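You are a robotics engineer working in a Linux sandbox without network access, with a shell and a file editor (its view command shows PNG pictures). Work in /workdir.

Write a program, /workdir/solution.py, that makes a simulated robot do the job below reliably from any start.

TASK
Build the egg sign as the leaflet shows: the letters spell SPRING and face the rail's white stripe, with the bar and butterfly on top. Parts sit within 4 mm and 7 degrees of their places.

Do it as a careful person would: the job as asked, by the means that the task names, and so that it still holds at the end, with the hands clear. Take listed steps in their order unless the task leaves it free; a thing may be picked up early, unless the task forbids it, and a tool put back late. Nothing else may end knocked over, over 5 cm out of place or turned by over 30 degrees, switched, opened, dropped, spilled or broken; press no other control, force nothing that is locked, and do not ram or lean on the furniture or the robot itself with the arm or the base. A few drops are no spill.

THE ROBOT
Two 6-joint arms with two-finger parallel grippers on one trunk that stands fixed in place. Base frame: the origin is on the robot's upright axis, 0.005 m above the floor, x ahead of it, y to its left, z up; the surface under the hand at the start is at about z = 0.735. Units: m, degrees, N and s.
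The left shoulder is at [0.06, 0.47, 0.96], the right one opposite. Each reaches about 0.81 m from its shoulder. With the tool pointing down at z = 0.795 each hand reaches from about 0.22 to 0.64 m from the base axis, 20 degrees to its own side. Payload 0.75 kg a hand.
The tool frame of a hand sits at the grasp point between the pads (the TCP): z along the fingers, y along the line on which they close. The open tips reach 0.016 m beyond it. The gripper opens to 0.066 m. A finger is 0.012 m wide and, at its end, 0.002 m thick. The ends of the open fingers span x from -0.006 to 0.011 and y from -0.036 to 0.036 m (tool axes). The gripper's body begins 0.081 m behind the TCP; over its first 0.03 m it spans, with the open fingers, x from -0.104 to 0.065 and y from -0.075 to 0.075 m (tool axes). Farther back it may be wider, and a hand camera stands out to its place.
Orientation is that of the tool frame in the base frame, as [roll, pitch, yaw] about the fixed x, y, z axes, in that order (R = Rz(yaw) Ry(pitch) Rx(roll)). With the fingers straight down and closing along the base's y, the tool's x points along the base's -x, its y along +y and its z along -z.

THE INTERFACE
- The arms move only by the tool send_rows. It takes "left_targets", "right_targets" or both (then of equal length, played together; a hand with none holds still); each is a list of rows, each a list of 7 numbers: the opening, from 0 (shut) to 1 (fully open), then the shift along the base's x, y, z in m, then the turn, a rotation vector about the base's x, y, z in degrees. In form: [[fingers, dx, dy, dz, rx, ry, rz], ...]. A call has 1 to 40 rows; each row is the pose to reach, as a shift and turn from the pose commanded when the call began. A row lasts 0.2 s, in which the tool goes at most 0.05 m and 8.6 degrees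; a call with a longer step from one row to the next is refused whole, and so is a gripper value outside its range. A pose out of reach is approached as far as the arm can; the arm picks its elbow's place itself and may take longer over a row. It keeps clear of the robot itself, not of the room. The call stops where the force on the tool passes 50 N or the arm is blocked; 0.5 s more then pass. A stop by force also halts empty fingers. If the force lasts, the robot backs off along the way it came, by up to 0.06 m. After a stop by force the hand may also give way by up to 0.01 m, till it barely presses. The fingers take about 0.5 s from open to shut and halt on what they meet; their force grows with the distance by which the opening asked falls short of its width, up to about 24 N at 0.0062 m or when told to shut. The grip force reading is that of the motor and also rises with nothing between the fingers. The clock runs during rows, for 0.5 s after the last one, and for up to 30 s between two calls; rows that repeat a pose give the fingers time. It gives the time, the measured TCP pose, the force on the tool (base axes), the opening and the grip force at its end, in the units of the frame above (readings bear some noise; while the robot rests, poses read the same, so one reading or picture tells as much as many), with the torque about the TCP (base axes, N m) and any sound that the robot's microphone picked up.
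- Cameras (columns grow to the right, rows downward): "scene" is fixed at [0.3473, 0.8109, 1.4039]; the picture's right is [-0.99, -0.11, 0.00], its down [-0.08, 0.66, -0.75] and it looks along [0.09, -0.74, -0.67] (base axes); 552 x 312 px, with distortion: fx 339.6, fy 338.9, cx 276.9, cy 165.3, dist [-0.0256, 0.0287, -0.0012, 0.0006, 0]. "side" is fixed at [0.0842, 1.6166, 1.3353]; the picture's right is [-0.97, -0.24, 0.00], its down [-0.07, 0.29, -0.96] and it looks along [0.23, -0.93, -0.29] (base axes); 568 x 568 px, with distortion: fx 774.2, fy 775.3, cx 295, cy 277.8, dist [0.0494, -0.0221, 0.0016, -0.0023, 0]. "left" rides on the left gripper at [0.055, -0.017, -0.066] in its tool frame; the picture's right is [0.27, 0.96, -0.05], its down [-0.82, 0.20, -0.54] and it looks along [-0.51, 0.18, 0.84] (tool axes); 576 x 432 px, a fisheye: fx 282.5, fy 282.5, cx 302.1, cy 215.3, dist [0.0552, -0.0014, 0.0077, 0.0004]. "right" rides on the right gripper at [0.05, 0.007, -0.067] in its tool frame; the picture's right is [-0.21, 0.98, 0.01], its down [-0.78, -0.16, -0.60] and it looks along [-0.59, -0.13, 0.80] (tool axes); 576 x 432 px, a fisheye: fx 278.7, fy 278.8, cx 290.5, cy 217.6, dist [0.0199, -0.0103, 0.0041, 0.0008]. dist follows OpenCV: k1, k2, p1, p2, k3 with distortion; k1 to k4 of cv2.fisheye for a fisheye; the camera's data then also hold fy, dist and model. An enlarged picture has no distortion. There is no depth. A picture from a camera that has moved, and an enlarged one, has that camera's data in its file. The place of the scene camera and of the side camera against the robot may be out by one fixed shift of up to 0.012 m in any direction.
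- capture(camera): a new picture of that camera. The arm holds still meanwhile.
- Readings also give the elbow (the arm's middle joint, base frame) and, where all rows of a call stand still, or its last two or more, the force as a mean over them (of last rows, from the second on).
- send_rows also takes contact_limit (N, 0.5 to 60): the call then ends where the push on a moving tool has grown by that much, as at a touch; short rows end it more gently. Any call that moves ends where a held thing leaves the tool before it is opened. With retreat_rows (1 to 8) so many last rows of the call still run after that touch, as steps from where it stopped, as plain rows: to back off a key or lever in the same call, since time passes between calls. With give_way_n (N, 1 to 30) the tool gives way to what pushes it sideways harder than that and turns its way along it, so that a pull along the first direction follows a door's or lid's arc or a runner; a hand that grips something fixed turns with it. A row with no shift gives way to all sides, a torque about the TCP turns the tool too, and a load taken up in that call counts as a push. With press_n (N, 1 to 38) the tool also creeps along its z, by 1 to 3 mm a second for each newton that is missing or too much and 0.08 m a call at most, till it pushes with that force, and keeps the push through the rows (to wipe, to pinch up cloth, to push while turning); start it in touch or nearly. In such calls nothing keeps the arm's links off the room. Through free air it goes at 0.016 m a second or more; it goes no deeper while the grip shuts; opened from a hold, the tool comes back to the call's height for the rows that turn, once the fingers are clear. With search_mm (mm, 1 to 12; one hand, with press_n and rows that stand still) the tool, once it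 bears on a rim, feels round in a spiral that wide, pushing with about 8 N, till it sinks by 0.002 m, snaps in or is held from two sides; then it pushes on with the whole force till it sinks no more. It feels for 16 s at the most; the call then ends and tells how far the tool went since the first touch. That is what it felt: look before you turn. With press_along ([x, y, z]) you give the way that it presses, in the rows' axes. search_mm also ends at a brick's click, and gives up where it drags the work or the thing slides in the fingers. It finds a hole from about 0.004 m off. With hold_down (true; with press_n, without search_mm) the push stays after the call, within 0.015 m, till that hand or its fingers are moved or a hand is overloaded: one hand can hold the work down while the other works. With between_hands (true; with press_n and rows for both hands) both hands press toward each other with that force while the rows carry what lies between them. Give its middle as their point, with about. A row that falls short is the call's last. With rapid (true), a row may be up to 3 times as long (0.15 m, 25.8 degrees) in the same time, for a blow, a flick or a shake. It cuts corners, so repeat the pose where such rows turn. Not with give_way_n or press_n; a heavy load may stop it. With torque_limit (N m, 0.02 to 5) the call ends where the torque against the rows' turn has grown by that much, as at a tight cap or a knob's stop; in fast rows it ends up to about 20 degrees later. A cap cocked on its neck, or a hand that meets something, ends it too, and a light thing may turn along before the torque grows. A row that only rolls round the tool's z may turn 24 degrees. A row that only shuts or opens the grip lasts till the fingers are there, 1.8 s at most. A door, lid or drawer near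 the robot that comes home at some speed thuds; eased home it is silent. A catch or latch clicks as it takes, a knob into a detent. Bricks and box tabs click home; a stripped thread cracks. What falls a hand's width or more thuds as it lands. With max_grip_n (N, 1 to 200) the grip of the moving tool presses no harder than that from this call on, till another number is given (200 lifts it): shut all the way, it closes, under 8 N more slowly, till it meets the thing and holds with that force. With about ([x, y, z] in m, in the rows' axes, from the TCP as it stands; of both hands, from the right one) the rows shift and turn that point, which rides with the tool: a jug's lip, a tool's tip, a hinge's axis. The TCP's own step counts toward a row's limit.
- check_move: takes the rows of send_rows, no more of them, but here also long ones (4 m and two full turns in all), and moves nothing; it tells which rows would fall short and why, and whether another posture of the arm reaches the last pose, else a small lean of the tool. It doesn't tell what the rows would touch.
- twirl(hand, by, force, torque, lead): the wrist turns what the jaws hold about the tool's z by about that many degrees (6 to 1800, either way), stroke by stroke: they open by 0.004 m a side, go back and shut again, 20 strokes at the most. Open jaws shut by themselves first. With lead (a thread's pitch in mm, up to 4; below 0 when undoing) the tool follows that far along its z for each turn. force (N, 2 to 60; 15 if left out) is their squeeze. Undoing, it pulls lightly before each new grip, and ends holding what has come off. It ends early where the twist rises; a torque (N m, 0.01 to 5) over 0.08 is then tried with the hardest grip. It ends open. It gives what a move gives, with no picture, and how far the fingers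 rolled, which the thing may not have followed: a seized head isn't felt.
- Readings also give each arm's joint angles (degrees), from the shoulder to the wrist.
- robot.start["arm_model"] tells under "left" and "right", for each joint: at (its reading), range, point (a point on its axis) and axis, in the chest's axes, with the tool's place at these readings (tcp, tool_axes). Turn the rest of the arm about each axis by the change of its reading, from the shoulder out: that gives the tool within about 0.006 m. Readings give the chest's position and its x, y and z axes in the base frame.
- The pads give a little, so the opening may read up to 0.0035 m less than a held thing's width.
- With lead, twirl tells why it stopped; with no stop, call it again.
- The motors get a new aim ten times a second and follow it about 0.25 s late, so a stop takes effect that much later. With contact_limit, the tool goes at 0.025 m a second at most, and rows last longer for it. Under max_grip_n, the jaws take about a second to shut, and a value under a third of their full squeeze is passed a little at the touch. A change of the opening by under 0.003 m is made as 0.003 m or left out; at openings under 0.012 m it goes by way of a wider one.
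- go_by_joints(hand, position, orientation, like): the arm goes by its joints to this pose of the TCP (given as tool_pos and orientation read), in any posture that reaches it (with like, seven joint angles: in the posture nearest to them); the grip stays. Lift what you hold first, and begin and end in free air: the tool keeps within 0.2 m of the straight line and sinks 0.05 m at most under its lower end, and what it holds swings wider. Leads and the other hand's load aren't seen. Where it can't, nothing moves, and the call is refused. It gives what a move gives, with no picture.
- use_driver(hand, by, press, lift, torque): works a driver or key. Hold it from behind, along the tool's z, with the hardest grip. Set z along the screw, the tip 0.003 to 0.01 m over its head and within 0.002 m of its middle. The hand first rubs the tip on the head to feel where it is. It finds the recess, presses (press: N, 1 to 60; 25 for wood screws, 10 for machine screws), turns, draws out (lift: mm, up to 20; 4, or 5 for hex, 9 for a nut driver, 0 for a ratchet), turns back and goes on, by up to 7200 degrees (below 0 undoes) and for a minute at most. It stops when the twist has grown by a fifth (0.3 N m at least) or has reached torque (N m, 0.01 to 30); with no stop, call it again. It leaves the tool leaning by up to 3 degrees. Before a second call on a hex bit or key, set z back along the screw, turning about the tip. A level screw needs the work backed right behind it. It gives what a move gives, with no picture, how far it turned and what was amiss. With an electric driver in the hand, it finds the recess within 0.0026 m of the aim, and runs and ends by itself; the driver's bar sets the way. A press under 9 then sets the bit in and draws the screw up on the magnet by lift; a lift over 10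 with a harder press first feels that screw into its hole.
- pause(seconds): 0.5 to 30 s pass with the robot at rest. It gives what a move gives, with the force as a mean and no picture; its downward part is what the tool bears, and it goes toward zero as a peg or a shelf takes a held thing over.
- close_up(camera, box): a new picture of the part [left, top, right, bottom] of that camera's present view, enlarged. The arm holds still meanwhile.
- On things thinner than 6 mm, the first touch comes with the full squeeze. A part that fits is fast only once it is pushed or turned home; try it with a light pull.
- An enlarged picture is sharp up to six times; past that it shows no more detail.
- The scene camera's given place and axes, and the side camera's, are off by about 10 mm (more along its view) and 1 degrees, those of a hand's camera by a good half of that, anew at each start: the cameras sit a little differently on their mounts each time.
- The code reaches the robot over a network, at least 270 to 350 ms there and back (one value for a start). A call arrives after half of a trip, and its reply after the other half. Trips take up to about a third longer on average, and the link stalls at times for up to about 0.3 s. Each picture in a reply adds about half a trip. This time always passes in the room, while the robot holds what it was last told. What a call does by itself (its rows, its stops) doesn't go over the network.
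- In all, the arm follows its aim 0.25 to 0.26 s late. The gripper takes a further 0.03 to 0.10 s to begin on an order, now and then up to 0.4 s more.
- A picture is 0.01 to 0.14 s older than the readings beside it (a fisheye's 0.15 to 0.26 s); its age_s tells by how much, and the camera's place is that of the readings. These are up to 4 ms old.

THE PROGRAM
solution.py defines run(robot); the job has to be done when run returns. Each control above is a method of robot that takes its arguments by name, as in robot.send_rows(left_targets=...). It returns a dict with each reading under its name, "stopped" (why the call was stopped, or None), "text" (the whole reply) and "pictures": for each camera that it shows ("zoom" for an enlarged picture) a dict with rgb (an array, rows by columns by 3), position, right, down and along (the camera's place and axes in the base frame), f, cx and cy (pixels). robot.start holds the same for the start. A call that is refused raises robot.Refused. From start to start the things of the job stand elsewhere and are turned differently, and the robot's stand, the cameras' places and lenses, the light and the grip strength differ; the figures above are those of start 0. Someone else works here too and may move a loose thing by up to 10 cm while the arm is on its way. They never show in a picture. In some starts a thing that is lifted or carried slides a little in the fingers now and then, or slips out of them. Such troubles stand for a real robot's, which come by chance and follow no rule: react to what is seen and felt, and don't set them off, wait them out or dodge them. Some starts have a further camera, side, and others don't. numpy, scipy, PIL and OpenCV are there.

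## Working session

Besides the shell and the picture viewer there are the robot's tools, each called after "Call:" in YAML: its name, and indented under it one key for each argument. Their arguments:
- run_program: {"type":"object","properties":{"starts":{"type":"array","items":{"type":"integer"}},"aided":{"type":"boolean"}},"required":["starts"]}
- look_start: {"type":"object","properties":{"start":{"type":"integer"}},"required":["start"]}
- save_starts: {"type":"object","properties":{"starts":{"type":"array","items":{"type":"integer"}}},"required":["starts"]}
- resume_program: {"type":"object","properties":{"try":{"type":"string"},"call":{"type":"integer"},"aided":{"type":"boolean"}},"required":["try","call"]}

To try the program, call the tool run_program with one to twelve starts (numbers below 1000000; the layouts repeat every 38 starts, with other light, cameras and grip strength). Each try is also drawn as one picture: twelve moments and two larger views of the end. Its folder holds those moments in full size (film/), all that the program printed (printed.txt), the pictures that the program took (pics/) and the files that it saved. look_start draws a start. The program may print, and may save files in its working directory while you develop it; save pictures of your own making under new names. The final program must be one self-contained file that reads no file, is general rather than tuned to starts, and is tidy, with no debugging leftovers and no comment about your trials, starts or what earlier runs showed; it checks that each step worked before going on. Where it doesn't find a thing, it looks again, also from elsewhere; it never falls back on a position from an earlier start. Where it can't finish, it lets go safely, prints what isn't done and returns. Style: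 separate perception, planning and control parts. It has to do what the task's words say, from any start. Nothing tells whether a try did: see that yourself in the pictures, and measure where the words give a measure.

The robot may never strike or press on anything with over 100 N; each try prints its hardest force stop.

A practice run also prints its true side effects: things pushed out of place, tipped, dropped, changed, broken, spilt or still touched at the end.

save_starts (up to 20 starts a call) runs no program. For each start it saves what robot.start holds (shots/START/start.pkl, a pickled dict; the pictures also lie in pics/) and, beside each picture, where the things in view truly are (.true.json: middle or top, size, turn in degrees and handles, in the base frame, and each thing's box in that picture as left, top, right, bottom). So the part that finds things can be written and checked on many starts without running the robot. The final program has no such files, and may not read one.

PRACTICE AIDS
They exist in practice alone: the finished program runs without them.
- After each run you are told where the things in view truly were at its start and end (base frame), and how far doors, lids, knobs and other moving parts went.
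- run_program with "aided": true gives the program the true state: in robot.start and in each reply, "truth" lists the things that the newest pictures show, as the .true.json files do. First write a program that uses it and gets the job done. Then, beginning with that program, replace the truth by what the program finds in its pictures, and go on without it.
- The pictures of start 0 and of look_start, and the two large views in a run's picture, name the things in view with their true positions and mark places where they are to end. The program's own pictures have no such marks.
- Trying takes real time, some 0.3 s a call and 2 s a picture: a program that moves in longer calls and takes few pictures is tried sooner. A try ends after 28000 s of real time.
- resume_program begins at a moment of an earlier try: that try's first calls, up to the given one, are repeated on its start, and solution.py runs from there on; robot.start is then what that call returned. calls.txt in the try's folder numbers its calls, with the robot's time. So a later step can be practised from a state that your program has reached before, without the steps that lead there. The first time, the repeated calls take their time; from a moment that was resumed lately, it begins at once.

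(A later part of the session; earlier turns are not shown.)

```bash
cd /workdir && cat src/c_control.py
```

```text
# ====================================================================== control

def about_y(angle):
    c, s, o = np.cos(angle), np.sin(angle), np.zeros_like(angle)
    return np.stack([c, o, s, o, o + 1, o, -s, o, c], -1).reshape(*np.shape(angle), 3, 3)


def about_z(angle):
    c, s, o = np.cos(angle), np.sin(angle), np.zeros_like(angle)
    return np.stack([c, -s, o, s, c, o, o, o, o + 1], -1).reshape(*np.shape(angle), 3, 3)


def poses(rotations, positions):
    result = np.zeros(np.broadcast_shapes(rotations.shape[:-2], np.shape(positions)[:-1]) + (4, 4))
    result[..., :3, :3], result[..., :3, 3], result[..., 3, 3] = rotations, positions, 1
    return result


class Kinematics:
    """An arm with a ball wrist. Its angles: swing, shoulder, elbow, forearm roll, wrist bend, tool roll.
    All methods take whole arrays of angles or poses."""

    def __init__(self, model, chest):
        used = [0, 1, 3, 4, 5, 6]
        points = carry(chest, np.array(model['point'])[used])
        tool = chest @ pose(Rotation.from_matrix(np.transpose(model['tool_axes'])).as_matrix(), model['tcp'])
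        self.shoulder = points[1]
        self.upper, self.fore = norm(points[2] - points[1]), norm(points[4] - points[2])
        self.hand = norm(tool[:3, 3] - points[4])
        angles = self.solve(tool)[0]
        signs = np.sign((self.axes(angles) * (np.array(model['axis'])[used] @ chest[:3, :3].T)).sum(1))
        travel = (np.array(model['range'])[used] - np.array(model['at'])[used, None]) * DEG
        self.low, self.high = np.sort(angles[:, None] + signs[:, None] * travel, axis=1).T
        self.low[4] = 8 * DEG

    def axes(self, q):
        swing = about_z(q[0])
        forearm = swing @ about_y(q[1] + q[2]) @ about_z(q[3])
        return np.array([Z, swing[:, 1], swing[:, 1], forearm[:, 2], forearm[:, 1], (forearm @ about_y(q[4]))[:, 2]])

    def links(self, q):
        """The elbow's place, the wrist's place and the tool's pose."""
        swing = about_z(q[..., 0])
        forearm = swing @ about_y(q[..., 1] + q[..., 2])
        elbow = self.shoulder + self.upper * (swing @ about_y(q[..., 1]))[..., 2]
        wrist = elbow + self.fore * forearm[..., 2]
        tool = forearm @ about_z(q[..., 3]) @ about_y(q[..., 4]) @ about_z(q[..., 5])
        return elbow, wrist, poses(tool, wrist + self.hand * tool[..., 2])

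    def tool(self, q):
        return self.links(q)[2]

    def wrist_offset(self, tool):
        return tool[..., :3, 3] - self.hand * tool[..., :3, 2] - self.shoulder

    def solve(self, tool):
        """The angles, and by how much the arm could still stretch."""
        wrist = self.wrist_offset(tool)
        span = norm(wrist)
        elbow = np.arccos(np.clip((span ** 2 - self.upper ** 2 - self.fore ** 2) / (2 * self.upper * self.fore), -1, 1))
        shoulder = (np.arctan2(norm(wrist[..., :2]), wrist[..., 2])
                    - np.arctan2(self.fore * np.sin(elbow), self.upper + self.fore * np.cos(elbow)))
        swing = np.arctan2(wrist[..., 1], wrist[..., 0])
        rest = np.swapaxes(about_z(swing) @ about_y(shoulder + elbow), -1, -2) @ tool[..., :3, :3]
        angles = [swing, shoulder, elbow, np.arctan2(rest[..., 1, 2], rest[..., 0, 2]),
                  np.arccos(np.clip(rest[..., 2, 2], -1, 1)), np.arctan2(rest[..., 2, 1], -rest[..., 2, 0])]
        return np.stack(angles, -1), self.upper + self.fore - span


def tool_down(heading, lean=0.0, roll=0.0):
    """The camera looks toward the heading; with a lean the fingers point that way too."""
    return turn(Z * heading) @ turn(X * roll) @ turn(Y * (np.pi - lean))


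FULL_OPENING = 66 * MM
FINGERS = {side: finger_shape(side) for side in (-1, 1)}
PALM = palm_shape()
CAMERA = camera_shape()
LINK = link_shape()


def camera_pose(picture):
    axes = np.array([picture['right'], picture['down'], picture['along']], float).T
    return pose(Rotation.from_matrix(axes).as_matrix(), picture['position'])


class Stance(Frame):
    """Where the tool truly is at one reading of the joints; its state takes up the reading's noise."""

    def __init__(self, arm):
        super().__init__()
        self.arm, self.angles, self.opening = arm, arm.angles, arm.opening
        self.load = arm.load(self.angles)
        self.camera = Rider(arm.mount, self)
        self.fingers = [Body('finger', shape, state=shift(y=side * self.opening / 2), parent=self)
                        for side, shape in FINGERS.items()]
        self.bodies = self.fingers + [Body('palm', PALM, parent=self), Body('camera', CAMERA, parent=self.camera)]
        swing, shoulder, elbow = self.angles[:3]
        for origin, slope in ((arm.kinematics.shoulder, shoulder), (arm.kinematics.links(self.angles)[0], shoulder + elbow)):
            self.bodies.append(Body('link', LINK, state=pose(about_z(swing) @ about_y(slope), origin)))
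        self._errors = None

    @property
    def pose(self):
        errors = self.arm.errors.state
        if errors is not self._errors:
            self._errors = errors
            self._tool = self.arm.kinematics.tool(self.angles + errors[:6] + errors[6:] * self.load)
        return self._tool @ self.state


class Rider(Frame):
    """A shared frame, such as a camera's mount, riding on one stance."""

    def __init__(self, frame, parent):
        super().__init__(None, parent)
        self.frame = frame

    @property
    def pose(self):
        return self.parent.pose @ self.frame.state


class Friction:
    """Tells how far each joint comes to rest from its command: it sags under its load and sticks within a band.
    The terms (offset, sag per load, band, band per load) are learnt from the moves, by a Kalman filter to each joint."""

    TERMS = np.array([(0, 0, 0.4, 0), (0, 1.5, 0.1, 0.7), (0, 0.8, 0.15, 0), (0, 0.6, 0.12, 0), (0, 0.4, 0.04, 0),
                      (0, 0, 0.24, 0)]) * DEG
    SCATTER = np.array([0.09, 0.14, 0.2, 0.15, 0.24, 0.2]) * DEG

    def __init__(self):
        self.terms = self.TERMS.copy()
        self.covariance = np.tile(np.diag((np.array([0.15, 0.4, 0.15, 0.15]) * DEG) ** 2), (6, 1, 1))

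    @staticmethod
    def factors(load, heading):
        return np.c_[np.ones(6), load, -heading, -heading * np.abs(load)]

    def lag(self, load, heading):
        return (self.terms * self.factors(load, heading)).sum(1)

    def learn(self, load, heading, lag, travel):
        drift = np.diag((np.array([0.05, 0, 0.03, 0]) * DEG) ** 2)
        for joint in np.flatnonzero(heading):
            factors = self.factors(load, heading)[joint]
            covariance = self.covariance[joint] + drift * min(0.15 + travel[joint] / (5 * DEG), 1)
            gain = covariance @ factors / (factors @ covariance @ factors + self.SCATTER[joint] ** 2)
            self.terms[joint] += gain * np.clip(lag[joint] - self.terms[joint] @ factors, -0.7 * DEG, 0.7 * DEG)
            self.covariance[joint] = covariance - np.outer(gain, factors @ covariance)


class Arm:
    """Moves one arm. Goals are true poses: `errors` holds each joint's offset and sag against its reading,
    which perception estimates."""

    def __init__(self, robot, side):
        start = robot.start
        self.robot, self.side = robot, side
        self.sign = 1 if side == 'left' else -1
        chest = pose(np.transpose(start['chest axes']), start['chest position'])
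        self.kinematics = Kinematics(start['arm_model'][side], chest)
        self.errors = Numbers(np.zeros(12))
        self.mount = Frame(inverse(self.read_pose(start)) @ camera_pose(start['pictures'][side]))
        self.tool = Frame()
        self.angles = self.joint_readings = self.opening = None
        self.take_reading(start)
        self.command = self.angles
        self.fingers = min(self.opening / FULL_OPENING, 1.0)
        self.command_known = False
        self.friction = Friction()
        self.heading = np.zeros(6)
        self.other = None
        self.held = None

    # ---- readings

    def read_pose(self, reply):
        rotation = Rotation.from_euler('xyz', reply[self.side + '_orientation'], degrees=True)
        return pose(rotation.as_matrix(), reply[self.side + '_tool_pos'])

    def take_reading(self, reply):
        self.angles = self.kinematics.solve(self.read_pose(reply))[0]
        self.joint_readings = list(reply[self.side + '_joint angles'])
        self.opening = reply[self.side + '_opening']
        self.tool.parent = Stance(self)

    @property
    def stance(self):
        return self.tool.parent

    def load(self, q):
        """The pull of gravity on each joint, as a share of its greatest."""
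        elbow, wrist, tool = self.kinematics.links(q)
        origins = np.array([wrist, self.kinematics.shoulder, elbow, wrist, wrist, wrist])
        moments = -np.cross(self.kinematics.axes(q), wrist + 0.08 * tool[:3, 2] - origins)[:, 2]
        return moments / [1, 0.6, 0.38, 0.08, 0.08, 1]

    def true_angles(self):
        return self.angles + self.errors.state[:6] + self.errors.state[6:] * self.stance.load

    def as_read(self, true):
        read = true - self.errors.state[:6]
        return read - self.errors.state[6:] * self.load(read)

    def spare_reach(self, tool):
        """How much farther the arm could stretch at these true poses; negative where they can't be had."""
        q, spare = self.kinematics.solve(tool)
        q = q - self.errors.state[:6]
        inside = ((q > self.kinematics.low + 3 * DEG) & (q < self.kinematics.high - 3 * DEG)).all(-1)
        return np.where(inside | (spare < 2 * MM), spare - 2 * MM, -1.0)

    # ---- rows

    def synchronise(self):
        """Rows count from the commanded pose, which can't be read; a move by joints, in free air, sets it."""
        command = self.angles - self.friction.lag(self.stance.load, np.zeros(6))
        tool = self.kinematics.tool(command)
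        orientation = Rotation.from_matrix(tool[:3, :3]).as_euler('xyz', degrees=True)
        self.take_reading(self.robot.go_by_joints(hand=self.side, position=tool[:3, 3].tolist(),
                                                  orientation=orientation.tolist(), like=self.joint_readings))
        self.command, self.command_known = command, True

    def send(self, commands, fingers=None):
        """Plays joint commands, one to a row."""
        self.fingers = self.fingers if fingers is None else float(np.clip(fingers, 0, 1))
        commands = np.clip(commands, np.maximum(self.kinematics.low, [-9, -9, 6 * DEG, -9, -9, -9]),
                           self.kinematics.high - 0.5 * DEG)
        points = np.r_[[self.command], commands]
        tools = self.kinematics.tool(points)
        sizes = [max(norm(step[:3]) / 0.046, norm(step[3:]) / (8 * DEG)) for step in map(difference, tools[1:], tools)]
        commands = np.vstack([np.linspace(a, b, int(size) + 2)[1:] for a, b, size in zip(points, commands, sizes)])
        while len(commands):
            origin = self.kinematics.tool(self.command)
            steps = np.array([difference(T, origin) for T in self.kinematics.tool(commands[:40])])
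            count = int(np.argmax(np.r_[norm(steps[:, 3:]) > 140 * DEG, True]))
            rows = np.c_[np.full(count, self.fingers), steps[:count, :3], steps[:count, 3:] / DEG]
            reply = self.robot.send_rows(**{self.side + '_targets': rows.tolist()})
            self.command, commands = commands[count - 1], commands[count:]
            self.take_reading(reply)
            self.command_known &= 'out of reach' not in reply['text']
            if reply['stopped'] or np.abs(self.command - self.angles).max() > 12 * DEG:
                self.command, self.command_known = self.angles, False
                raise Trouble('the %s arm was stopped: %s' % (self.side, reply['stopped'] or 'it fell short'))

    def follow(self, path, free=True, shake=0.0):
        """Leads the joints' readings along a path, with the friction made up for. Moves in free air teach it."""
        commands, farthest = [], self.angles
        heading, lag = np.zeros(6), self.angles - self.command
        for q in path:
            turns = (np.abs(q - farthest) > 0.03 * DEG) & (np.sign(q - farthest) != heading)
            heading = np.where(turns, np.sign(q - farthest), heading)
            farthest = np.where((q - farthest) * heading > 0, q, farthest)
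            lag = np.where(heading == 0, lag, self.friction.lag(self.load(q), heading))
            commands.append(q - lag)
        travel = np.abs(path[-1] - self.angles)
        self.send(np.array(commands) + shake)
        if free:
            self.friction.learn(self.stance.load, heading, self.angles - self.command, travel)
        self.heading = np.where(heading == 0, self.heading, heading)

    def glide(self, waypoints, speed=1.0, free=True):
        """Goes through waypoints, given as true joint angles, easing in and out."""
        points = np.array([self.angles] + [self.as_read(q) for q in waypoints])
        tools = self.kinematics.tool(points)
        steps = np.array([difference(b, a) for a, b in zip(tools, tools[1:])])
        work = np.max([norm(steps[:, :3]) / (0.035 * speed), norm(steps[:, 3:]) / (7 * DEG * min(2 * speed, 1)),
                       np.abs(np.diff(points, axis=0)).max(1) / (9 * DEG)], axis=0)
        work = np.r_[0, np.cumsum(work + 1e-6)]
        ramp = int(np.clip(2 + 1.5 * np.sqrt(work[-1]), 2, 5))
        count = int(np.ceil(work[-1])) + ramp
        pace = np.minimum(np.minimum(np.arange(1, count + 1) / 3, (np.arange(count, 0, -1) / (ramp + 1)) ** 1.5), 1)
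        while pace.sum() < work[-1]:
            pace = np.insert(pace, pace.argmax(), 1)
        done = np.cumsum(pace) / pace.sum() * work[-1]
        self.follow(np.array([np.interp(done, work, column) for column in points.T]).T, free)

    # ---- moves of the tool

    def joint_path(self, tools):
        q, spare = self.kinematics.solve(np.array(tools))
        if spare.min() < 0 or np.abs(np.diff(np.r_[[self.true_angles()], q], axis=0)).max() > 60 * DEG:
            raise Trouble('the %s arm cannot reach there' % self.side)
        return q

    def move_straight(self, *goals, speed=0.3, free=True):
        tools = [self.tool.pose]
        for goal in goals:
            start = tools[-1]
            step = difference(goal, start)
            count = int(max(norm(step[:3]) / (8 * MM), norm(step[3:]) / (4 * DEG))) + 1
            tools += [between(start, goal, k / count) for k in range(1, count + 1)]
        self.glide(self.joint_path(tools[1:]), speed, free)

    def wiggle(self, goal, point, radius, rows=12):
        """Brings a point of the tool frame over its goal and presses it down there, circling by the wrist."""
        start = self.tool.pose
        rise = self.miss(goal, point)[2]
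        shares = np.arange(1, rows + 1) / rows
        tools = [shift(z=rise * share) @ between(start, shift(z=-rise) @ goal, min(4 * share, 1)) for share in shares]
        phases = np.arange(rows) * 2 * np.pi / 5
        circles = radius * np.c_[np.cos(phases), np.sin(phases)] * np.minimum(3 * (1 - shares), 1)[:, None]
        wrist = self.effects(point)[[0, 1, 5], 3:] * [[1], [1], [0.15]]
        shake = np.c_[np.zeros((rows, 3)), circles @ np.linalg.pinv(wrist, 0.05)[:, :2].T]
        self.follow([self.as_read(q) for q in self.joint_path(tools)], False, shake)

    def miss(self, goal, point):
        """How far a point of the tool frame and the tool's turn are from where the goal has them."""
        return np.r_[carry(goal, point) - carry(self.tool.pose, point), difference(goal, self.tool.pose)[3:]]

    def effects(self, point):
        """How a point of the tool frame and the tool's turn change with each joint."""
        q = self.true_angles()
        elbow, wrist, tool = self.kinematics.links(q)
        axes = self.kinematics.axes(q)
        origins = np.array([self.kinematics.shoulder] * 2 + [elbow] + [wrist] * 3)
        return np.c_[np.cross(axes, carry(tool, point) - origins), axes].T

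    def settle(self, goal, point, mm, degrees, tries):
        """Corrects the pose until the point is within these tolerances of its goal."""
        for _ in range(tries):
            if (np.abs(self.miss(goal, point)) < spreads(mm, degrees)).all():
                break
            step = self.as_read(self.joint_path([goal])[0]) - self.angles
            self.follow([self.angles + step * share for share in (0.5, 0.9, 1)])

    def relax(self):
        """Takes the push out of the arm where it stands."""
        ends = np.sort([self.friction.lag(self.stance.load, np.full(6, side)) for side in (-0.6, 0.6)], axis=0)
        self.send(np.linspace(self.command, self.angles - np.clip(self.angles - self.command, *ends), 3)[1:])

    def set_fingers(self, opening):
        self.send(np.array([self.command] * 3), opening / FULL_OPENING)
```

```bash
cd /workdir && cat src/d_fit.py
```

```text
# ====================================================================== perception: pictures and edges

# Each paint: log(red / green), log(blue / green), how far its hue may be off, and its least and most
# brightness against the table's. These are first guesses; each body's own paint is measured once it is found.
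PAINTS = {
    'brown': (0.25, -0.26, 0.3, 0.10, 0.70),
    'pine': (0.17, -0.38, 0.3, 0.35, 1.15),
    'peg': (0.17, -0.34, 0.4, 0.12, 1.15),
    'white': (0.03, -0.06, 0.5, 0.38, 1.60),
    'black': (0.05, -0.05, 0.9, 0.00, 0.42),
    'pink': (0.40, 0.06, 0.3, 0.28, 1.30),
    'yellow': (0.12, -0.74, 0.2, 0.28, 1.30),
    'blue': (-0.26, 0.19, 0.3, 0.28, 1.30),
    'green': (-0.24, -0.33, 0.3, 0.28, 1.30),
    'purple': (0.19, 0.31, 0.3, 0.28, 1.30),
    'orange': (0.35, -0.43, 0.3, 0.28, 1.30),
}


def sample(image, pixels):
    flat = np.asarray(pixels, np.float32).reshape(-1, 2)
    width = 1024
    grid = np.resize(flat, (len(flat) // width + 1, width, 2))
    values = cv2.remap(image, grid, None, cv2.INTER_LINEAR, borderMode=cv2.BORDER_REPLICATE)
    return values.reshape(-1, *image.shape[2:])[:len(flat)].reshape(*np.shape(pixels)[:-1], *image.shape[2:])


def chroma(colours):
    logs = np.log(colours + 0.02)
    return np.stack([logs[..., 0] - logs[..., 1], logs[..., 2] - logs[..., 1]], -1)


def likeness(colours, paint):
    """From 0 to 1; `paint` is a row of PAINTS, or an array of rows."""
    paint = np.asarray(paint, np.float32)
    depth, hue, miss = norm(paint[..., :2]), unit(paint[..., :2]), chroma(colours) - paint[..., :2]
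    off = (((miss * hue).sum(-1) / (0.06 + 0.35 * depth)) ** 2
           + ((miss[..., 0] * hue[..., 1] - miss[..., 1] * hue[..., 0]) / (0.05 + paint[..., 2] * depth)) ** 2)
    light = colours.mean(-1)
    beyond = np.maximum(np.maximum(paint[..., 3] / (light + 1e-3), light / paint[..., 4]) - 1, 0)
    return 1 / (1 + off ** 2 / 2 + (5 * beyond) ** 2)


def paint_of(body, name=None):
    name = name or body.shape.paint
    return body.paints.get(name, PAINTS[name])


def table_colour(rgb):
    """The colour of the light, nearly grey surface that fills most of a wide picture."""
    colours = cv2.resize(rgb, None, fx=0.2, fy=0.2, interpolation=cv2.INTER_AREA).reshape(-1, 3).astype(float)
    least = colours.min(1)
    return np.median(colours[least >= np.percentile(least, 85)], axis=0)


class View:
    """A picture with its lens and the frame of its camera. Colours are given against the table's."""

    def __init__(self, picture, camera, covers, wide=None):
        rgb = np.ascontiguousarray(picture['rgb'])
        self.camera, self.covers = camera, covers
        self.size = np.array(rgb.shape[1::-1])
        self.focal = np.array([picture['f'], picture.get('fy', picture['f'])])
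        self.centre = np.array([picture['cx'], picture['cy']])
        self.fisheye = picture.get('model') == 'fisheye'
        self.angles = np.linspace(0, 1.5 if self.fisheye else 1.1, 1500)
        k = picture.get('dist', np.zeros(5))
        if self.fisheye:
            self.radii = self.angles * np.polyval([k[3], k[2], k[1], k[0], 1], self.angles ** 2)
        else:
            self.radii = np.tan(self.angles) * np.polyval([k[1], k[0], 1], np.tan(self.angles) ** 2)
        image = cv2.GaussianBlur(rgb.astype(np.float32), (0, 0), 0.7)
        self.image = image / np.float32(table_colour(rgb) if wide is None else self.exposure(image, wide))

    def exposure(self, image, wide):
        """What the table's colour would be in this enlarged picture, judged by the wide one."""
        pixels = np.stack(np.meshgrid(*(np.linspace(10, size - 10, 24) for size in self.size)), -1).reshape(-1, 2)
        known = sample(wide.image, wide.project(carry(self.camera.pose, self.rays(pixels))))
        light = known.mean(1) >= min(0.35, np.median(known.mean(1)))
        return np.median((sample(image, pixels)[light] + 1) / (known[light] + 0.005), axis=0)

    def project(self, points):
        local = carry(inverse(self.camera.pose), points)
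        radius = np.interp(np.arctan2(norm(local[..., :2]), local[..., 2]), self.angles, self.radii)
        return unit(local[..., :2]) * radius[..., None] * self.focal + self.centre

    def rays(self, pixels):
        """In the camera's axes."""
        flat = (np.asarray(pixels) - self.centre) / self.focal
        angle = np.interp(norm(flat), self.radii, self.angles)[..., None]
        return np.concatenate([unit(flat) * np.sin(angle), np.cos(angle)], -1)

    def contains(self, pixels, border=4):
        inside = ((pixels >= border) & (pixels < self.size - border)).all(-1)
        if self.fisheye:
            inside &= norm(pixels - self.size / 2) < 0.5 * self.size[0]
        return inside

    def sees(self, points, bodies, owner=None):
        """Which points are in the picture and hidden neither by these bodies nor by the hands."""
        seen = self.contains(self.project(points))
        for body in dict.fromkeys([*bodies, *self.covers]):
            back = inverse(body.drawing)
            margin = -0.1 if body is owner else 0.8
            seen[seen] = ~body.shape.hides(carry(back, self.camera.position), carry(back, points[seen]), margin)
        return seen


class Outline:
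    """The edges of one body that one view should show, and where it does show them."""

    def __init__(self, view, body, others, spacing=5.0):
        self.view, self.body = view, body
        eye = carry(inverse(body.drawing), view.camera.position)
        edges = body.shape.edges(eye, spacing / view.focal[0])
        seen = view.sees(carry(body.drawing, edges[0]), [body, *others], body)
        self.points, self.tangents, self.away, self.shade, paints, self.worth = (column[seen] for column in edges)
        self.paints = np.array([paint_of(body, paint) for paint in paints], np.float32).reshape(-1, 5)
        distance = norm(self.points - eye).mean() if len(self) else np.inf
        self.blur = max(1.0, 0.25 * view.focal[0] / distance)
        self.project()

    def __len__(self):
        return len(self.points)

    def project(self):
        points = [self.points, self.points + self.tangents * 0.1, self.points + self.away * 0.1]
        self.pixels, ahead, aside = self.view.project(carry(self.body.drawing, points))
        self.along = unit(ahead - self.pixels)
        normals = self.along[:, ::-1] * (1, -1)
        self.normals = normals * np.sign((normals * (aside - self.pixels)).sum(1))[:, None]

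    def strength(self, inner, outer, some=slice(None)):
        """How much pairs of colours, (..., edge point, 3), look like the two sides of these edges."""
        change = (outer - inner) / (0.15 + (outer + inner).mean(-1, keepdims=True) / 2)
        lighter = change.mean(-1)
        contrast = np.sqrt(lighter ** 2 + 2 * ((change - lighter[..., None]) ** 2).sum(-1))
        contrast = np.where(self.shade[some] == 0, contrast, np.maximum(lighter * self.shade[some], 0))
        goes_on = 0.7 * likeness(outer, self.paints[some]) * (self.shade[some] == 0)
        return contrast ** 2 / (contrast ** 2 + 0.02) * likeness(inner, self.paints[some]) * (1 - goes_on)

    def note(self, pixels, along, weights):
        """Keeps where the edges were found, as the planes through them and the camera."""
        self.planes = unit(np.cross(self.view.rays(pixels - along), self.view.rays(pixels + along)))
        self.weights = weights

    def locate(self, reach):
        """Seeks the outline as a whole, shifted by up to `reach` pixels and turned a little."""
        step = max(1.5, reach / 15)
        steps = np.arange(-(reach // step), reach // step + 1) * step
        offsets = np.stack(np.meshgrid(steps, steps), -1).reshape(-1, 2)
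        offsets = offsets[norm(offsets) <= reach]
        some = slice(None, None, len(self) // 90 + 1)
        middle = self.pixels.mean(0)
        most = 0.6 * reach / self.view.focal[0]
        count = int(most * norm(self.pixels - middle).mean() / step / 1.5 + 0.5)
        options = []
        for angle in np.arange(-count, count + 1) * most / (count + 0.5):
            rotation = turn(Z * angle)[:2, :2].T
            pixels = (self.pixels - middle) @ rotation + middle
            gap = max(2.0, 0.8 * step) * self.normals[some]
            sides = [sample(self.view.image, pixels[some] + offsets[:, None] + side * gap) for side in (-1, 1)]
            score = self.strength(*sides, some).mean(1) * (1 - 0.2 * (norm(offsets) / reach) ** 2)
            options.append((score.max(), pixels + offsets[score.argmax()], self.along @ rotation))
        score, pixels, along = max(options, key=lambda option: option[0])
        self.note(pixels, along, np.full(len(self), score ** 2))

    def match(self, reach):
        """Seeks each edge point by itself, within `reach` pixels."""
        steps = np.arange(-int(reach) - 4, int(reach) + 5)
        lines = self.pixels + steps[:, None, None] * self.normals
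        colours = sum(sample(self.view.image, lines + k * self.along) for k in (-1.2, 0, 1.2)) / 3
        slope = norm(colours[2:] - colours[:-2])
        before, here, after = slope[1:-3], slope[2:-2], slope[3:-1]
        strength = self.strength((colours[:-6] + colours[1:-5]) / 2, (colours[5:-1] + colours[6:]) / 2)
        strength = strength * ((here >= before) & (here > after))
        steep = np.sqrt(here / (here.max(0) + 1e-9))
        best = (strength * steep * np.exp(-0.7 * (steps[3:-3, None] / reach) ** 2)).argmax(0), np.arange(len(self))
        fine = 0.5 * (after - before)[best] / np.maximum((2 * here - before - after)[best], 1e-9)
        self.offsets = steps[3:-3][best[0]] + np.clip(fine, -0.5, 0.5)
        weights = np.where(strength[best] > 0.1, strength[best], 0)
        self.note(self.pixels + self.offsets[:, None] * self.normals, self.along, weights)

    def agreement(self):
        """Which edge points the picture shows where they should be."""
        tolerance = 1.5 * self.blur
        self.project()
        self.match(tolerance + 1)
        return (self.weights > 0) & (np.abs(self.offsets) < tolerance)

    def relative_pose(self):
        return (inverse(self.view.camera.pose) @ self.body.drawing)[:3].ravel()

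    def equations(self):
        """The matrix that turns the relative pose into the misses, in pixels."""
        distance = norm(carry(self.body.drawing, self.points) - self.view.camera.position)
        rows = self.planes[:, :, None] * np.c_[self.points, np.ones(len(self))][:, None, :]
        return rows.reshape(-1, 12) * (self.view.focal[0] / distance)[:, None]


class Belief:
    """All that perception estimates (calibration, scale, poses), with its joint covariance.
    Each fit to new pictures is one step of an iterated Kalman filter."""

    def __init__(self):
        self.sizes = {}
        self.covariance = np.zeros((0, 0))

    def places(self):
        ends = np.cumsum(list(self.sizes.values()))
        return {unknown: np.arange(end - size, end) for (unknown, size), end in zip(self.sizes.items(), ends)}

    def drop(self, unknown):
        if unknown in self.sizes:
            place = self.places()[unknown]
            self.covariance = np.delete(np.delete(self.covariance, place, 0), place, 1)
            del self.sizes[unknown]

    def doubt(self, unknown, spread, axes=None):
        """Adds to the uncertainty of something, along its own axes or the given ones, or begins to estimate it."""
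        if unknown not in self.sizes:
            self.sizes[unknown] = len(spread)
            self.covariance = np.pad(self.covariance, (0, len(spread)))
        more = np.zeros((len(spread), len(self.covariance)))
        more[:, self.places()[unknown]] = np.diag(spread) @ (np.eye(len(spread)) if axes is None else axes)
        self.covariance = self.covariance + more.T @ more

    def renew(self, unknown, spread):
        self.drop(unknown)
        self.doubt(unknown, spread)

    def tie(self, body, camera, free):
        """Notes that a body's place was taken from a camera, and so is off by as much as the camera is."""
        seen = inverse(camera.pose) @ body.pose
        follows = np.eye(len(self.covariance))
        places = self.places()
        for unknown, place in places.items():
            state = unknown.state
            for column, step in zip(place, 1e-5 * np.eye(len(place)) if unknown is not body else []):
                unknown.step_from(state, step)
                change = inverse(body.pose) @ camera.pose @ seen
                follows[places[body], column] = free * np.r_[change[:3, 3], change[[2, 0, 1], [1, 2, 0]]] / 1e-5
            unknown.state = state
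        self.covariance = follows @ self.covariance @ follows.T

    def spread(self, unknown):
        return np.sqrt(np.maximum(self.covariance.diagonal()[self.places()[unknown]], 0))

    def snapshot(self):
        return {unknown: unknown.state for unknown in self.sizes}, dict(self.sizes), self.covariance

    def restore(self, snapshot):
        for unknown, state in snapshot[0].items():
            unknown.state = state
        self.sizes, self.covariance = dict(snapshot[1]), snapshot[2]

    def slopes(self, outlines):
        """How the outlines' relative poses change with each estimated number."""
        def relative_poses(unknown, step):
            state = unknown.state
            unknown.step_from(state, step)
            result = np.array([outline.relative_pose() for outline in touched])
            unknown.state = state
            return result

        now = np.array([outline.relative_pose() for outline in outlines])
        slopes = np.zeros((len(outlines), 12, len(self.covariance)))
        for unknown, place in self.places().items():
            touched = outlines
            changed = np.flatnonzero(norm(relative_poses(unknown, np.full(len(place), 1e-3)) - now) > 1e-10)
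            touched = [outlines[k] for k in changed]
            for column, step in zip(place, 1e-5 * np.eye(len(place)) if touched else []):
                slopes[changed, :, column] = (relative_poses(unknown, step) - now[changed]) / 1e-5
        return slopes


class Fit:
    """Moves a belief so that each body lies on its edges in its view."""

    def __init__(self, belief, pairs, others):
        self.belief, self.pairs, self.others = belief, pairs, others
        self.start = belief.snapshot()[0]
        variances, axes = np.linalg.eigh(belief.covariance)
        self.root = axes * np.sqrt(np.maximum(variances, 0))
        self.values = np.zeros(len(variances))
        self.normal = np.eye(len(variances))
        self.outlines = {}

    def run(self):
        if not self.draw():
            return self
        reach = self.reaches()
        rough = {pair: max(2.0, min(reach[pair], 110) / 12) for pair, outline in self.outlines.items()
                 if reach[pair] > 7 and len(outline) >= 25}
        for pair in rough:
            self.outlines[pair].locate(min(reach[pair], 110))
        if rough:
            self.adjust(rough)
            self.adjust(rough)
            if not self.draw():
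                return self
        reach = {pair: np.clip(pixels + 2 * rough.get(pair, 0), 4, 22) for pair, pixels in self.reaches().items()}
        for stage in range(6):
            if stage == 3 and not self.draw():
                break
            reach = {pair: max(2.5, reach.get(pair, 4) * (0.6 if stage else 1)) for pair in self.outlines}
            for pair, outline in self.outlines.items():
                outline.project()
                outline.match(reach[pair])
            self.adjust({pair: max(0.4 * pixels, self.outlines[pair].blur) for pair, pixels in reach.items()})
        self.belief.covariance = self.root @ np.linalg.solve(self.normal, self.root.T)
        return self

    def draw(self):
        outlines = {pair: Outline(*pair, self.others) for pair in self.pairs}
        self.outlines = {pair: outline for pair, outline in outlines.items() if len(outline) > 3}
        if self.outlines:
            self.slopes = dict(zip(self.outlines, self.belief.slopes(list(self.outlines.values())) @ self.root))
        return bool(self.outlines)

    def reaches(self):
        """How many pixels from where it is expected each outline may lie."""
        root = np.linalg.cholesky(inverse(self.normal))
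        result = {}
        for pair, outline in self.outlines.items():
            outline.note(outline.pixels, outline.along, None)
            result[pair] = 2.5 * np.percentile(norm(outline.equations() @ (self.slopes[pair] @ root)), 85)
        return result

    def adjust(self, tolerances):
        """One robust least-squares step toward the edges that were found."""
        outlines = [self.outlines[pair] for pair in tolerances]
        rows = [outline.equations() for outline in outlines]
        misses = [row @ outline.relative_pose() for row, outline in zip(rows, outlines)]
        step = np.zeros(len(self.values))
        for wider in (30, 8, 3, 1.5, 1, 1):
            self.normal, pull = np.eye(len(step)), self.values.copy()
            for (pair, tolerance), outline, row, miss in zip(tolerances.items(), outlines, rows, misses):
                slope = self.slopes[pair]
                left = (miss + row @ (slope @ step)) / (wider * tolerance)
                weighted = row.T * (outline.weights / (1 + left ** 2) ** 2 / (1.5 * tolerance) ** 2)
                self.normal += slope.T @ (weighted @ row) @ slope
                pull += slope.T @ (weighted @ miss)
            step = -np.linalg.solve(self.normal, pull)
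        self.values += step
        change = self.root @ self.values
        for unknown, place in self.belief.places().items():
            unknown.step_from(self.start[unknown], change[place])

    def agreement(self, bodies):
        """The share of these bodies' edge points that are where they should be, and how many were looked at."""
        outlines = [outline for outline in self.outlines.values() if outline.body in bodies]
        hits = sum(outline.worth @ outline.agreement() for outline in outlines)
        return hits / max(sum(outline.worth.sum() for outline in outlines), 1), sum(map(len, outlines))
```

```bash
cd /workdir && cat src/e_see.py
```

```text
# ====================================================================== perception: the things

TABLE_HEIGHT = 0.735
EGG_PAINTS = ('pink', 'yellow', 'blue', 'green', 'purple', 'orange')
CELL = 5 * MM
GRID = np.stack(np.meshgrid(np.arange(0.15, 0.95, CELL), np.arange(-0.8, 0.8, CELL), indexing='ij'), -1)
HALF_TURN = turn(Z * np.pi)
RAIL_TOP = box(np.linspace(-165, 165, 12), (-25, 25), [RAIL_SIZE[2]])


def sliding(mm, degrees):
    return spreads((mm, mm, 0), (0, 0, degrees))


IN_SEAT = spreads((0.5, 0.5, 0.3), (0.7, 0.7, 2))
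LYING = spreads(6, (12, 4, 4))


class World:
    """The things of the job, and which of them have a known place."""

    def __init__(self):
        self.scale = Numbers([1.0])
        self.table = Frame(shift(z=TABLE_HEIGHT))
        self.rail = Body('rail', rail_shape(), self.scale)
        self.letter_board = Body('letter board', letter_board_shape(), self.scale)
        self.spindle_board = Body('spindle board', spindle_board_shape(), self.scale)
        self.eggs = [Body('egg ' + letter, egg_shape(paint), self.scale) for letter, paint in zip(WORD, EGG_PAINTS)]
        self.spindles = [Body('spindle %d' % number, spindle_shape(), self.scale) for number in (1, 2)]
        self.bar = Body('bar', bar_shape(), self.scale)
        self.butterfly = Body('butterfly', butterfly_shape(), self.scale)
        self.bases = [self.rail, self.letter_board, self.spindle_board]
        self.two_sided = {*self.eggs, self.bar}
        self.known = []

    @property
    def height(self):
        return self.table.position[2]

    def group(self, body):
        """A body and all that stands on it."""
        return [body] + [other for other in self.known if other is not body and other.rides_on(body)]

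    def occupant(self, seat):
        return next((body for body in self.known if body.carrier is seat.body and (body.parent.place == seat.place).all()), None)

    def rests(self, body):
        """The ways in which a body may lie about, as poses over the table."""
        if body in self.bases:
            return [np.eye(4)]
        if body is self.bar:
            return [shift(z=18 * body.mm), shift(z=15 * body.mm) @ turn(X * 90 * DEG)]
        if body in self.spindles:
            return [shift(z=12 * body.mm) @ turn(X * 90 * DEG)]
        return [shift(z=8 * body.mm) @ turn(X * 90 * DEG)]


def top_view(views, paint, height, others):
    """How much each cell of the grid looks like the paint at that height, and which cells are seen."""
    points = level(GRID.reshape(-1, 2), height)
    total, count = np.zeros((2, len(points)), np.float32)
    for view in views:
        seen = view.sees(points, others)
        total[seen] += likeness(sample(view.image, view.project(points[seen])), paint)
        count += seen
    return (total / np.maximum(count, 1)).reshape(GRID.shape[:2]), np.minimum(count, 1).reshape(GRID.shape[:2])


def patches(like, seen, footprint, sizes):
    """The best places for a patch of this outline in a top view, as (score, size, pose)."""
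    planes = ConvexHull(footprint).equations
    reach = int((norm(footprint).max() * max(sizes) + 25 * MM) / CELL)
    offsets = np.stack(np.meshgrid(*[np.arange(-reach, reach + 1) * CELL] * 2, indexing='ij'), -1)
    best, best_size, best_yaw = np.zeros((3, *like.shape))
    for size, yaw in itertools.product(sizes, np.linspace(0, np.pi, int(np.clip(1.3 * reach, 12, 45)), endpoint=False)):
        outside = (offsets @ about_z(yaw)[:2, :2] @ planes[:, :2].T + size * planes[:, 2]).max(-1)
        means = []
        for mask in (outside < -1 * MM, (outside > 4 * MM) & (outside < 22 * MM)):
            kernel = np.float32(mask / mask.sum())
            means += [cv2.filter2D(image, -1, kernel, borderType=cv2.BORDER_CONSTANT) for image in (like, seen)]
        inner, inner_seen, ring, ring_seen = np.maximum(means, 1e-3)
        score = (inner / inner_seen - ring / ring_seen) * np.sqrt(inner_seen) * (np.minimum(inner_seen, ring_seen) > 0.5)
        best_size[score > best], best_yaw[score > best] = size, yaw
        best = np.maximum(best, score)
    found = []
    for _ in range(4):
        cell = np.unravel_index(best.argmax(), best.shape)
        found.append((best[cell], best_size[cell], flat_pose(*GRID[cell], best_yaw[cell])))
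        best[norm(GRID - GRID[cell]) < 0.4 * reach * CELL] = 0
    return found


class Eyes:
    """Takes pictures with the hands' cameras and keeps the world and the arms' calibration up to date."""

    def __init__(self, arms, world):
        self.world = world
        self.belief = Belief()
        self.belief.doubt(world.scale, [0.05])
        self.belief.doubt(world.table, spreads((0, 0, 10), (0.05, 0.05, 0)))
        for arm in arms:
            arm.errors.state = np.zeros(12)
            self.belief.doubt(arm.errors, np.r_[1.3, 1.0, 1.0, 4, 2, 4, 0, 0.5, 0.5, 0.3, 0.3, 0] * DEG)
            self.belief.doubt(arm.mount, spreads((4, 4, 9), 0.6))
        self.stances = {}

    # ---- pictures

    def picture(self, arm):
        last, stance = self.stances.get(arm), arm.stance
        if last is not stance:
            self.belief.drop(last)
            self.belief.doubt(stance, spreads(0.25, 0.04))
            travel = norm(stance.angles - last.angles) if last else 0.0
            self.belief.doubt(arm.errors, np.r_[1, 1, 1, 2, 2, 2, np.zeros(6)] * 0.08 * DEG * np.sqrt(travel))
            self.stances[arm] = stance
        picture = arm.robot.capture(camera=arm.side)['pictures'][arm.side]
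        view = View(picture, stance.camera, stance.bodies[:3] + arm.other.stance.bodies)
        if last is None:
            self.fit([view], stance.fingers)
        return view

    def close_up(self, arm, wide, points):
        """An enlarged picture of these points, in a list; none where they are out of sight."""
        pixels = wide.project(points)
        middle = (pixels.min(0) + pixels.max(0)) / 2
        half = np.clip(np.ptp(pixels, axis=0).max() / 2 + 8, 40, 160)
        if not wide.contains(middle):
            return []
        middle = np.clip(middle, half, wide.size - half)
        reply = arm.robot.close_up(camera=arm.side, box=np.r_[middle - half, middle + half].tolist())
        return [View(reply['pictures']['zoom'], wide.camera, wide.covers, wide)]

    def pictures(self, arms, subjects=()):
        views = []
        for arm in arms:
            wide = self.picture(arm)
            views += [wide] + [view for points in subjects for view in self.close_up(arm, wide, points)]
        return views

    # ---- following what is known

    def fit(self, views, bodies):
        return Fit(self.belief, list(itertools.product(views, bodies)), self.world.known).run()

    def place(self, body, where, parent, spread):
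        body.put(where, parent)
        self.belief.renew(body, spread)
        if body not in self.world.known:
            self.world.known.append(body)

    def jostle(self, body):
        """Allows for a touch, which may have shifted the body and what it stands on."""
        while body.carrier is not None:
            self.belief.doubt(body, IN_SEAT)
            body = body.carrier
        self.belief.doubt(body, sliding(1.5, 0.7))

    def loosen(self, part, mm, degrees):
        """Allows for a held part having slid between the pads and swung round the line on which they close."""
        tool = inverse(part.state)
        axes, pad = tool[:3, :3].T, carry(tool, PAD)
        self.belief.doubt(part, spreads(mm * np.array([1, 0.3, 1]), degrees * np.array([0.2, 1, 0.2])),
                          np.block([[axes, 0 * axes], [np.cross(pad, axes), axes]]))

    def turn_over(self, body, half_turn):
        """Corrects which way round a body of even outline is thought to be."""
        body.state = body.state @ half_turn
        signs = np.ones(len(self.belief.covariance))
        signs[self.belief.places()[body]] = np.tile(half_turn.diagonal()[:3].round(), 2)
        self.belief.covariance = self.belief.covariance * np.outer(signs, signs)

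    def forget(self, body):
        self.belief.drop(body)
        if body in self.world.known:
            self.world.known.remove(body)

    def update(self, views, wanted):
        """Fits the known things to new pictures. Those of the wanted ones that aren't where they were are sought
        anew; gives those that weren't found."""
        world = self.world
        for body in world.known:
            if body.parent is world.table:
                self.belief.doubt(body, sliding(0.3, 0.1) * (1 if any(other.rides_on(body) for other in wanted) else 3))
        before = self.belief.snapshot()
        fit = self.fit(views, world.known)
        scores = {body: fit.agreement(world.group(body)) for body in world.known if body.carrier is None or body in wanted}
        log('scores', **{body.name[:3]: '%.0f/%d' % (100 * share, count) for body, (share, count) in scores.items() if count})
        amiss = [body for body, (share, count) in scores.items() if count > 0 and share < 0.68]
        if amiss:
            self.belief.restore(before)
            self.fit(views, [body for body in world.known if not any(map(body.rides_on, amiss))])
        lost = []
        for body in amiss:
            share, count = scores[body]
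            if (count > 40 and body.carrier not in amiss and any(other.rides_on(body) for other in wanted)
                    and not self.find_again(body, views, max(share + 0.05, 0.7))):
                if share > 0.5:
                    self.fit(views, world.group(body))
                else:
                    lost.append(body)
        return lost

    def find_again(self, body, views, least):
        """Seeks a body elsewhere on the table, higher in its seat or shifted between the fingers."""
        if body.parent is self.world.table:
            return self.find(body, views, least)
        if body.carrier is not None:
            places = [shift(z=height * MM) @ body.pose for height in (0, 5, 10, 15)]
        else:
            pad = body.parent.pose @ shift(*PAD)
            places = [pad @ turn(Y * angle * DEG) @ inverse(pad) @ body.pose for angle in range(-35, 36, 7)]
            places += [pad @ shift(*(axis * mm * MM)) @ inverse(pad) @ body.pose for axis in (X, Z) for mm in (-18, -9, 9, 18)]
        return self.choose(body, views, [(1.0, where) for where in places], body.parent, spreads(3, 3), least)

    # ---- finding

    def guesses(self, body, views):
        """Sizes and poses at which a patch of the body's paint and outline is seen, the likeliest first."""
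        world = self.world
        sizes = (0.92, 1.0, 1.08) if self.belief.spread(world.scale)[0] > 0.04 else (1.0,)
        others = [other for other in world.known if not other.rides_on(body)]
        found = []
        for rest in world.rests(body):
            corners = carry(rest, body.shape.corners * body.mm)
            middle = (corners.min(0) + corners.max(0))[:2] / 2
            top = carry(rest, body.shape.pieces[0][3] * body.mm)[:, 2].max()
            maps = top_view(views, paint_of(body), world.height + top, others)
            for score, size, where in patches(*maps, corners[:, :2] - middle, sizes):
                found += [(score, size, world.table.pose @ where @ spin @ shift(*-middle) @ rest)
                          for spin in (np.eye(4), HALF_TURN)]
        found.sort(key=lambda guess: -guess[0])
        return [(size, where) for score, size, where in found[:8] if score > max(0.25, 0.7 * found[0][0])]

    def choose(self, body, views, guesses, parent, spread, least):
        """Fits a body from each guess and keeps the fit that agrees best. Tells whether any agreed well enough."""
        world = self.world
        before, old = self.belief.snapshot(), (body.state, body.parent)
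        best, best_share = None, least
        for size, where in guesses:
            world.scale.state = world.scale.state * size
            body.put(where, parent)
            self.belief.renew(body, spread)
            if parent is world.table:
                self.belief.tie(body, views[-1].camera, spread > 0)
            share, count = self.fit(views, world.group(body)).agreement(world.group(body))
            if share > best_share and count > 40:
                best, best_share = self.belief.snapshot(), share
            self.belief.restore(before)
        log('chose', body=body.name, share=best_share, found=best is not None)
        if best is None:
            body.state, body.parent = old
            return False
        self.belief.restore(best)
        if body not in world.known:
            world.known.append(body)
        return True

    def find(self, body, views, least=0.72):
        """Seeks a body anywhere on the table."""
        spread = sliding(10, 4) if body in self.world.bases else LYING
        guesses = self.guesses(body, views) + [(1.0, body.pose)] * (body in self.world.known)
        return self.choose(body, views, guesses, self.world.table, spread, least)

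    def find_lie(self, bar, views):
        """Finds how the bar is rolled and where it ends, which takes close views from two sides."""
        rolls = [turn(X * angle * DEG) for angle in range(0, 360, 30)]
        slides = [shift(x=mm * MM) for mm in range(-72, 73, 9)]
        for changes, least in ((rolls[:6], 0.3), (slides, 0.3), (rolls, 0.75)):
            guesses = [(1.0, bar.pose @ change) for change in changes]
            if not self.choose(bar, views, guesses, self.world.table, spreads(3, (10, 1, 1)), least):
                return False
        return True

    def calibrate(self, view):
        """Fits an arm's errors to a view of the rail. Its slots repeat, so only a view of all of it will do."""
        rail = self.world.rail
        before, known = self.belief.snapshot(), rail in self.world.known
        found = self.fit([view], [rail]).agreement([rail])[0] > 0.82 if known else self.find(rail, [view], 0.85)
        if found and view.sees(carry(rail.drawing, RAIL_TOP), []).mean() > 0.9:
            return True
        self.belief.restore(before)
        if not known:
            self.forget(rail)
        return False

    def colours(self, views, points, bodies=()):
        return np.vstack([sample(view.image, view.project(points[view.sees(points, bodies)])) for view in views])

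    def stock(self, board, parts, places, views):
        """Finds by their paints which part stands at which place of a board, and which way round the board is."""
        options = []
        for state in (board.state, board.state @ HALF_TURN):
            board.state = state
            scores = np.zeros((len(parts), len(places)))
            for (row, part), (column, place) in itertools.product(enumerate(parts), enumerate(places)):
                colours = self.colours(views, carry(Seat(board, place).pose, part.shape.core * part.mm))
                scores[row, column] = likeness(colours, paint_of(part)).sum() / max(len(colours), 1)
            rows, columns = linear_sum_assignment(-scores)
            options.append((scores[rows, columns], columns, state))
        scores, columns, board.state = max(options, key=lambda option: option[0].sum())
        self.belief.doubt(board, sliding(2, 0.5))
        if scores.min() < 0.3:
            return False
        for part, column in zip(parts, columns):
            seat = Seat(board, places[column])
            self.place(part, seat.pose, seat, IN_SEAT)
        return True

    def marked_side(self, body, views):
        """Whether an egg's letter or the bar's slot is on the side where it is thought to be (1), on the other
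        side (-1), or not to be seen from here (0)."""
        if body is self.world.bar:
            normal, mark = Z, box(np.linspace(-6, 6, 9), np.linspace(-4, 4, 7), [BAR_SIZE[2] / 2])
            ground = box((-22, -18, -14, 14, 18, 22), (-6, 0, 6), [BAR_SIZE[2] / 2])
        else:
            normal, mark = -Y, box(np.linspace(-9, 9, 13), [-4.2], np.linspace(11, 37, 17))
            ground = upright(ellipse(0, 24, 14.5, 20), -4.2)
        votes = 0.0
        others = [other for other in self.world.known if other is not body]
        for view, side in itertools.product(views, (1, -1)):
            face = body.drawing * np.r_[np.where(normal == 0, 1, side), 1]
            sight = view.camera.position - body.position
            squareness = unit(sight) @ body.pose[:3, :3] @ normal * side
            detail = squareness * view.focal[0] * MM / norm(sight)
            inner, outer = (self.colours([view], carry(face, points), others) for points in (mark, ground))
            if (squareness > 0.3 and detail > 0.5 and len(inner) > 0.8 * len(mark) and len(outer) > 0.5 * len(ground)
                    and np.median(likeness(outer / outer.mean() * 0.4, paint_of(body))) > 0.15):
                dark = (inner.mean(1) < 0.62 * np.median(outer.mean(1))).mean()
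                votes += side * min(detail, 2) * np.clip((dark - 0.08) / 0.08, -1, 1)
        return np.sign(votes) * (abs(votes) > 1)

    def correct_side(self, body, views):
        """Like marked_side, and takes note where the mark is on the other side."""
        side = self.marked_side(body, views)
        if side < 0:
            self.turn_over(body, turn((X if body is self.world.bar else Z) * np.pi))
        return side

    def learn_paint(self, body, views):
        others = [other for other in self.world.known if other is not body]
        colours = self.colours(views, carry(body.drawing, body.shape.core), others)
        paint = PAINTS[body.shape.paint]
        colours = colours[likeness(colours, paint) > 0.15]
        if len(colours) > 10 and body.shape.paint != 'white':
            lightest = 1.25 * np.percentile(colours.mean(1), 80) if body.shape.paint == 'brown' else paint[4]
            body.paints[body.shape.paint] = (*np.median(chroma(colours), axis=0), 0.1, paint[3], lightest)
```

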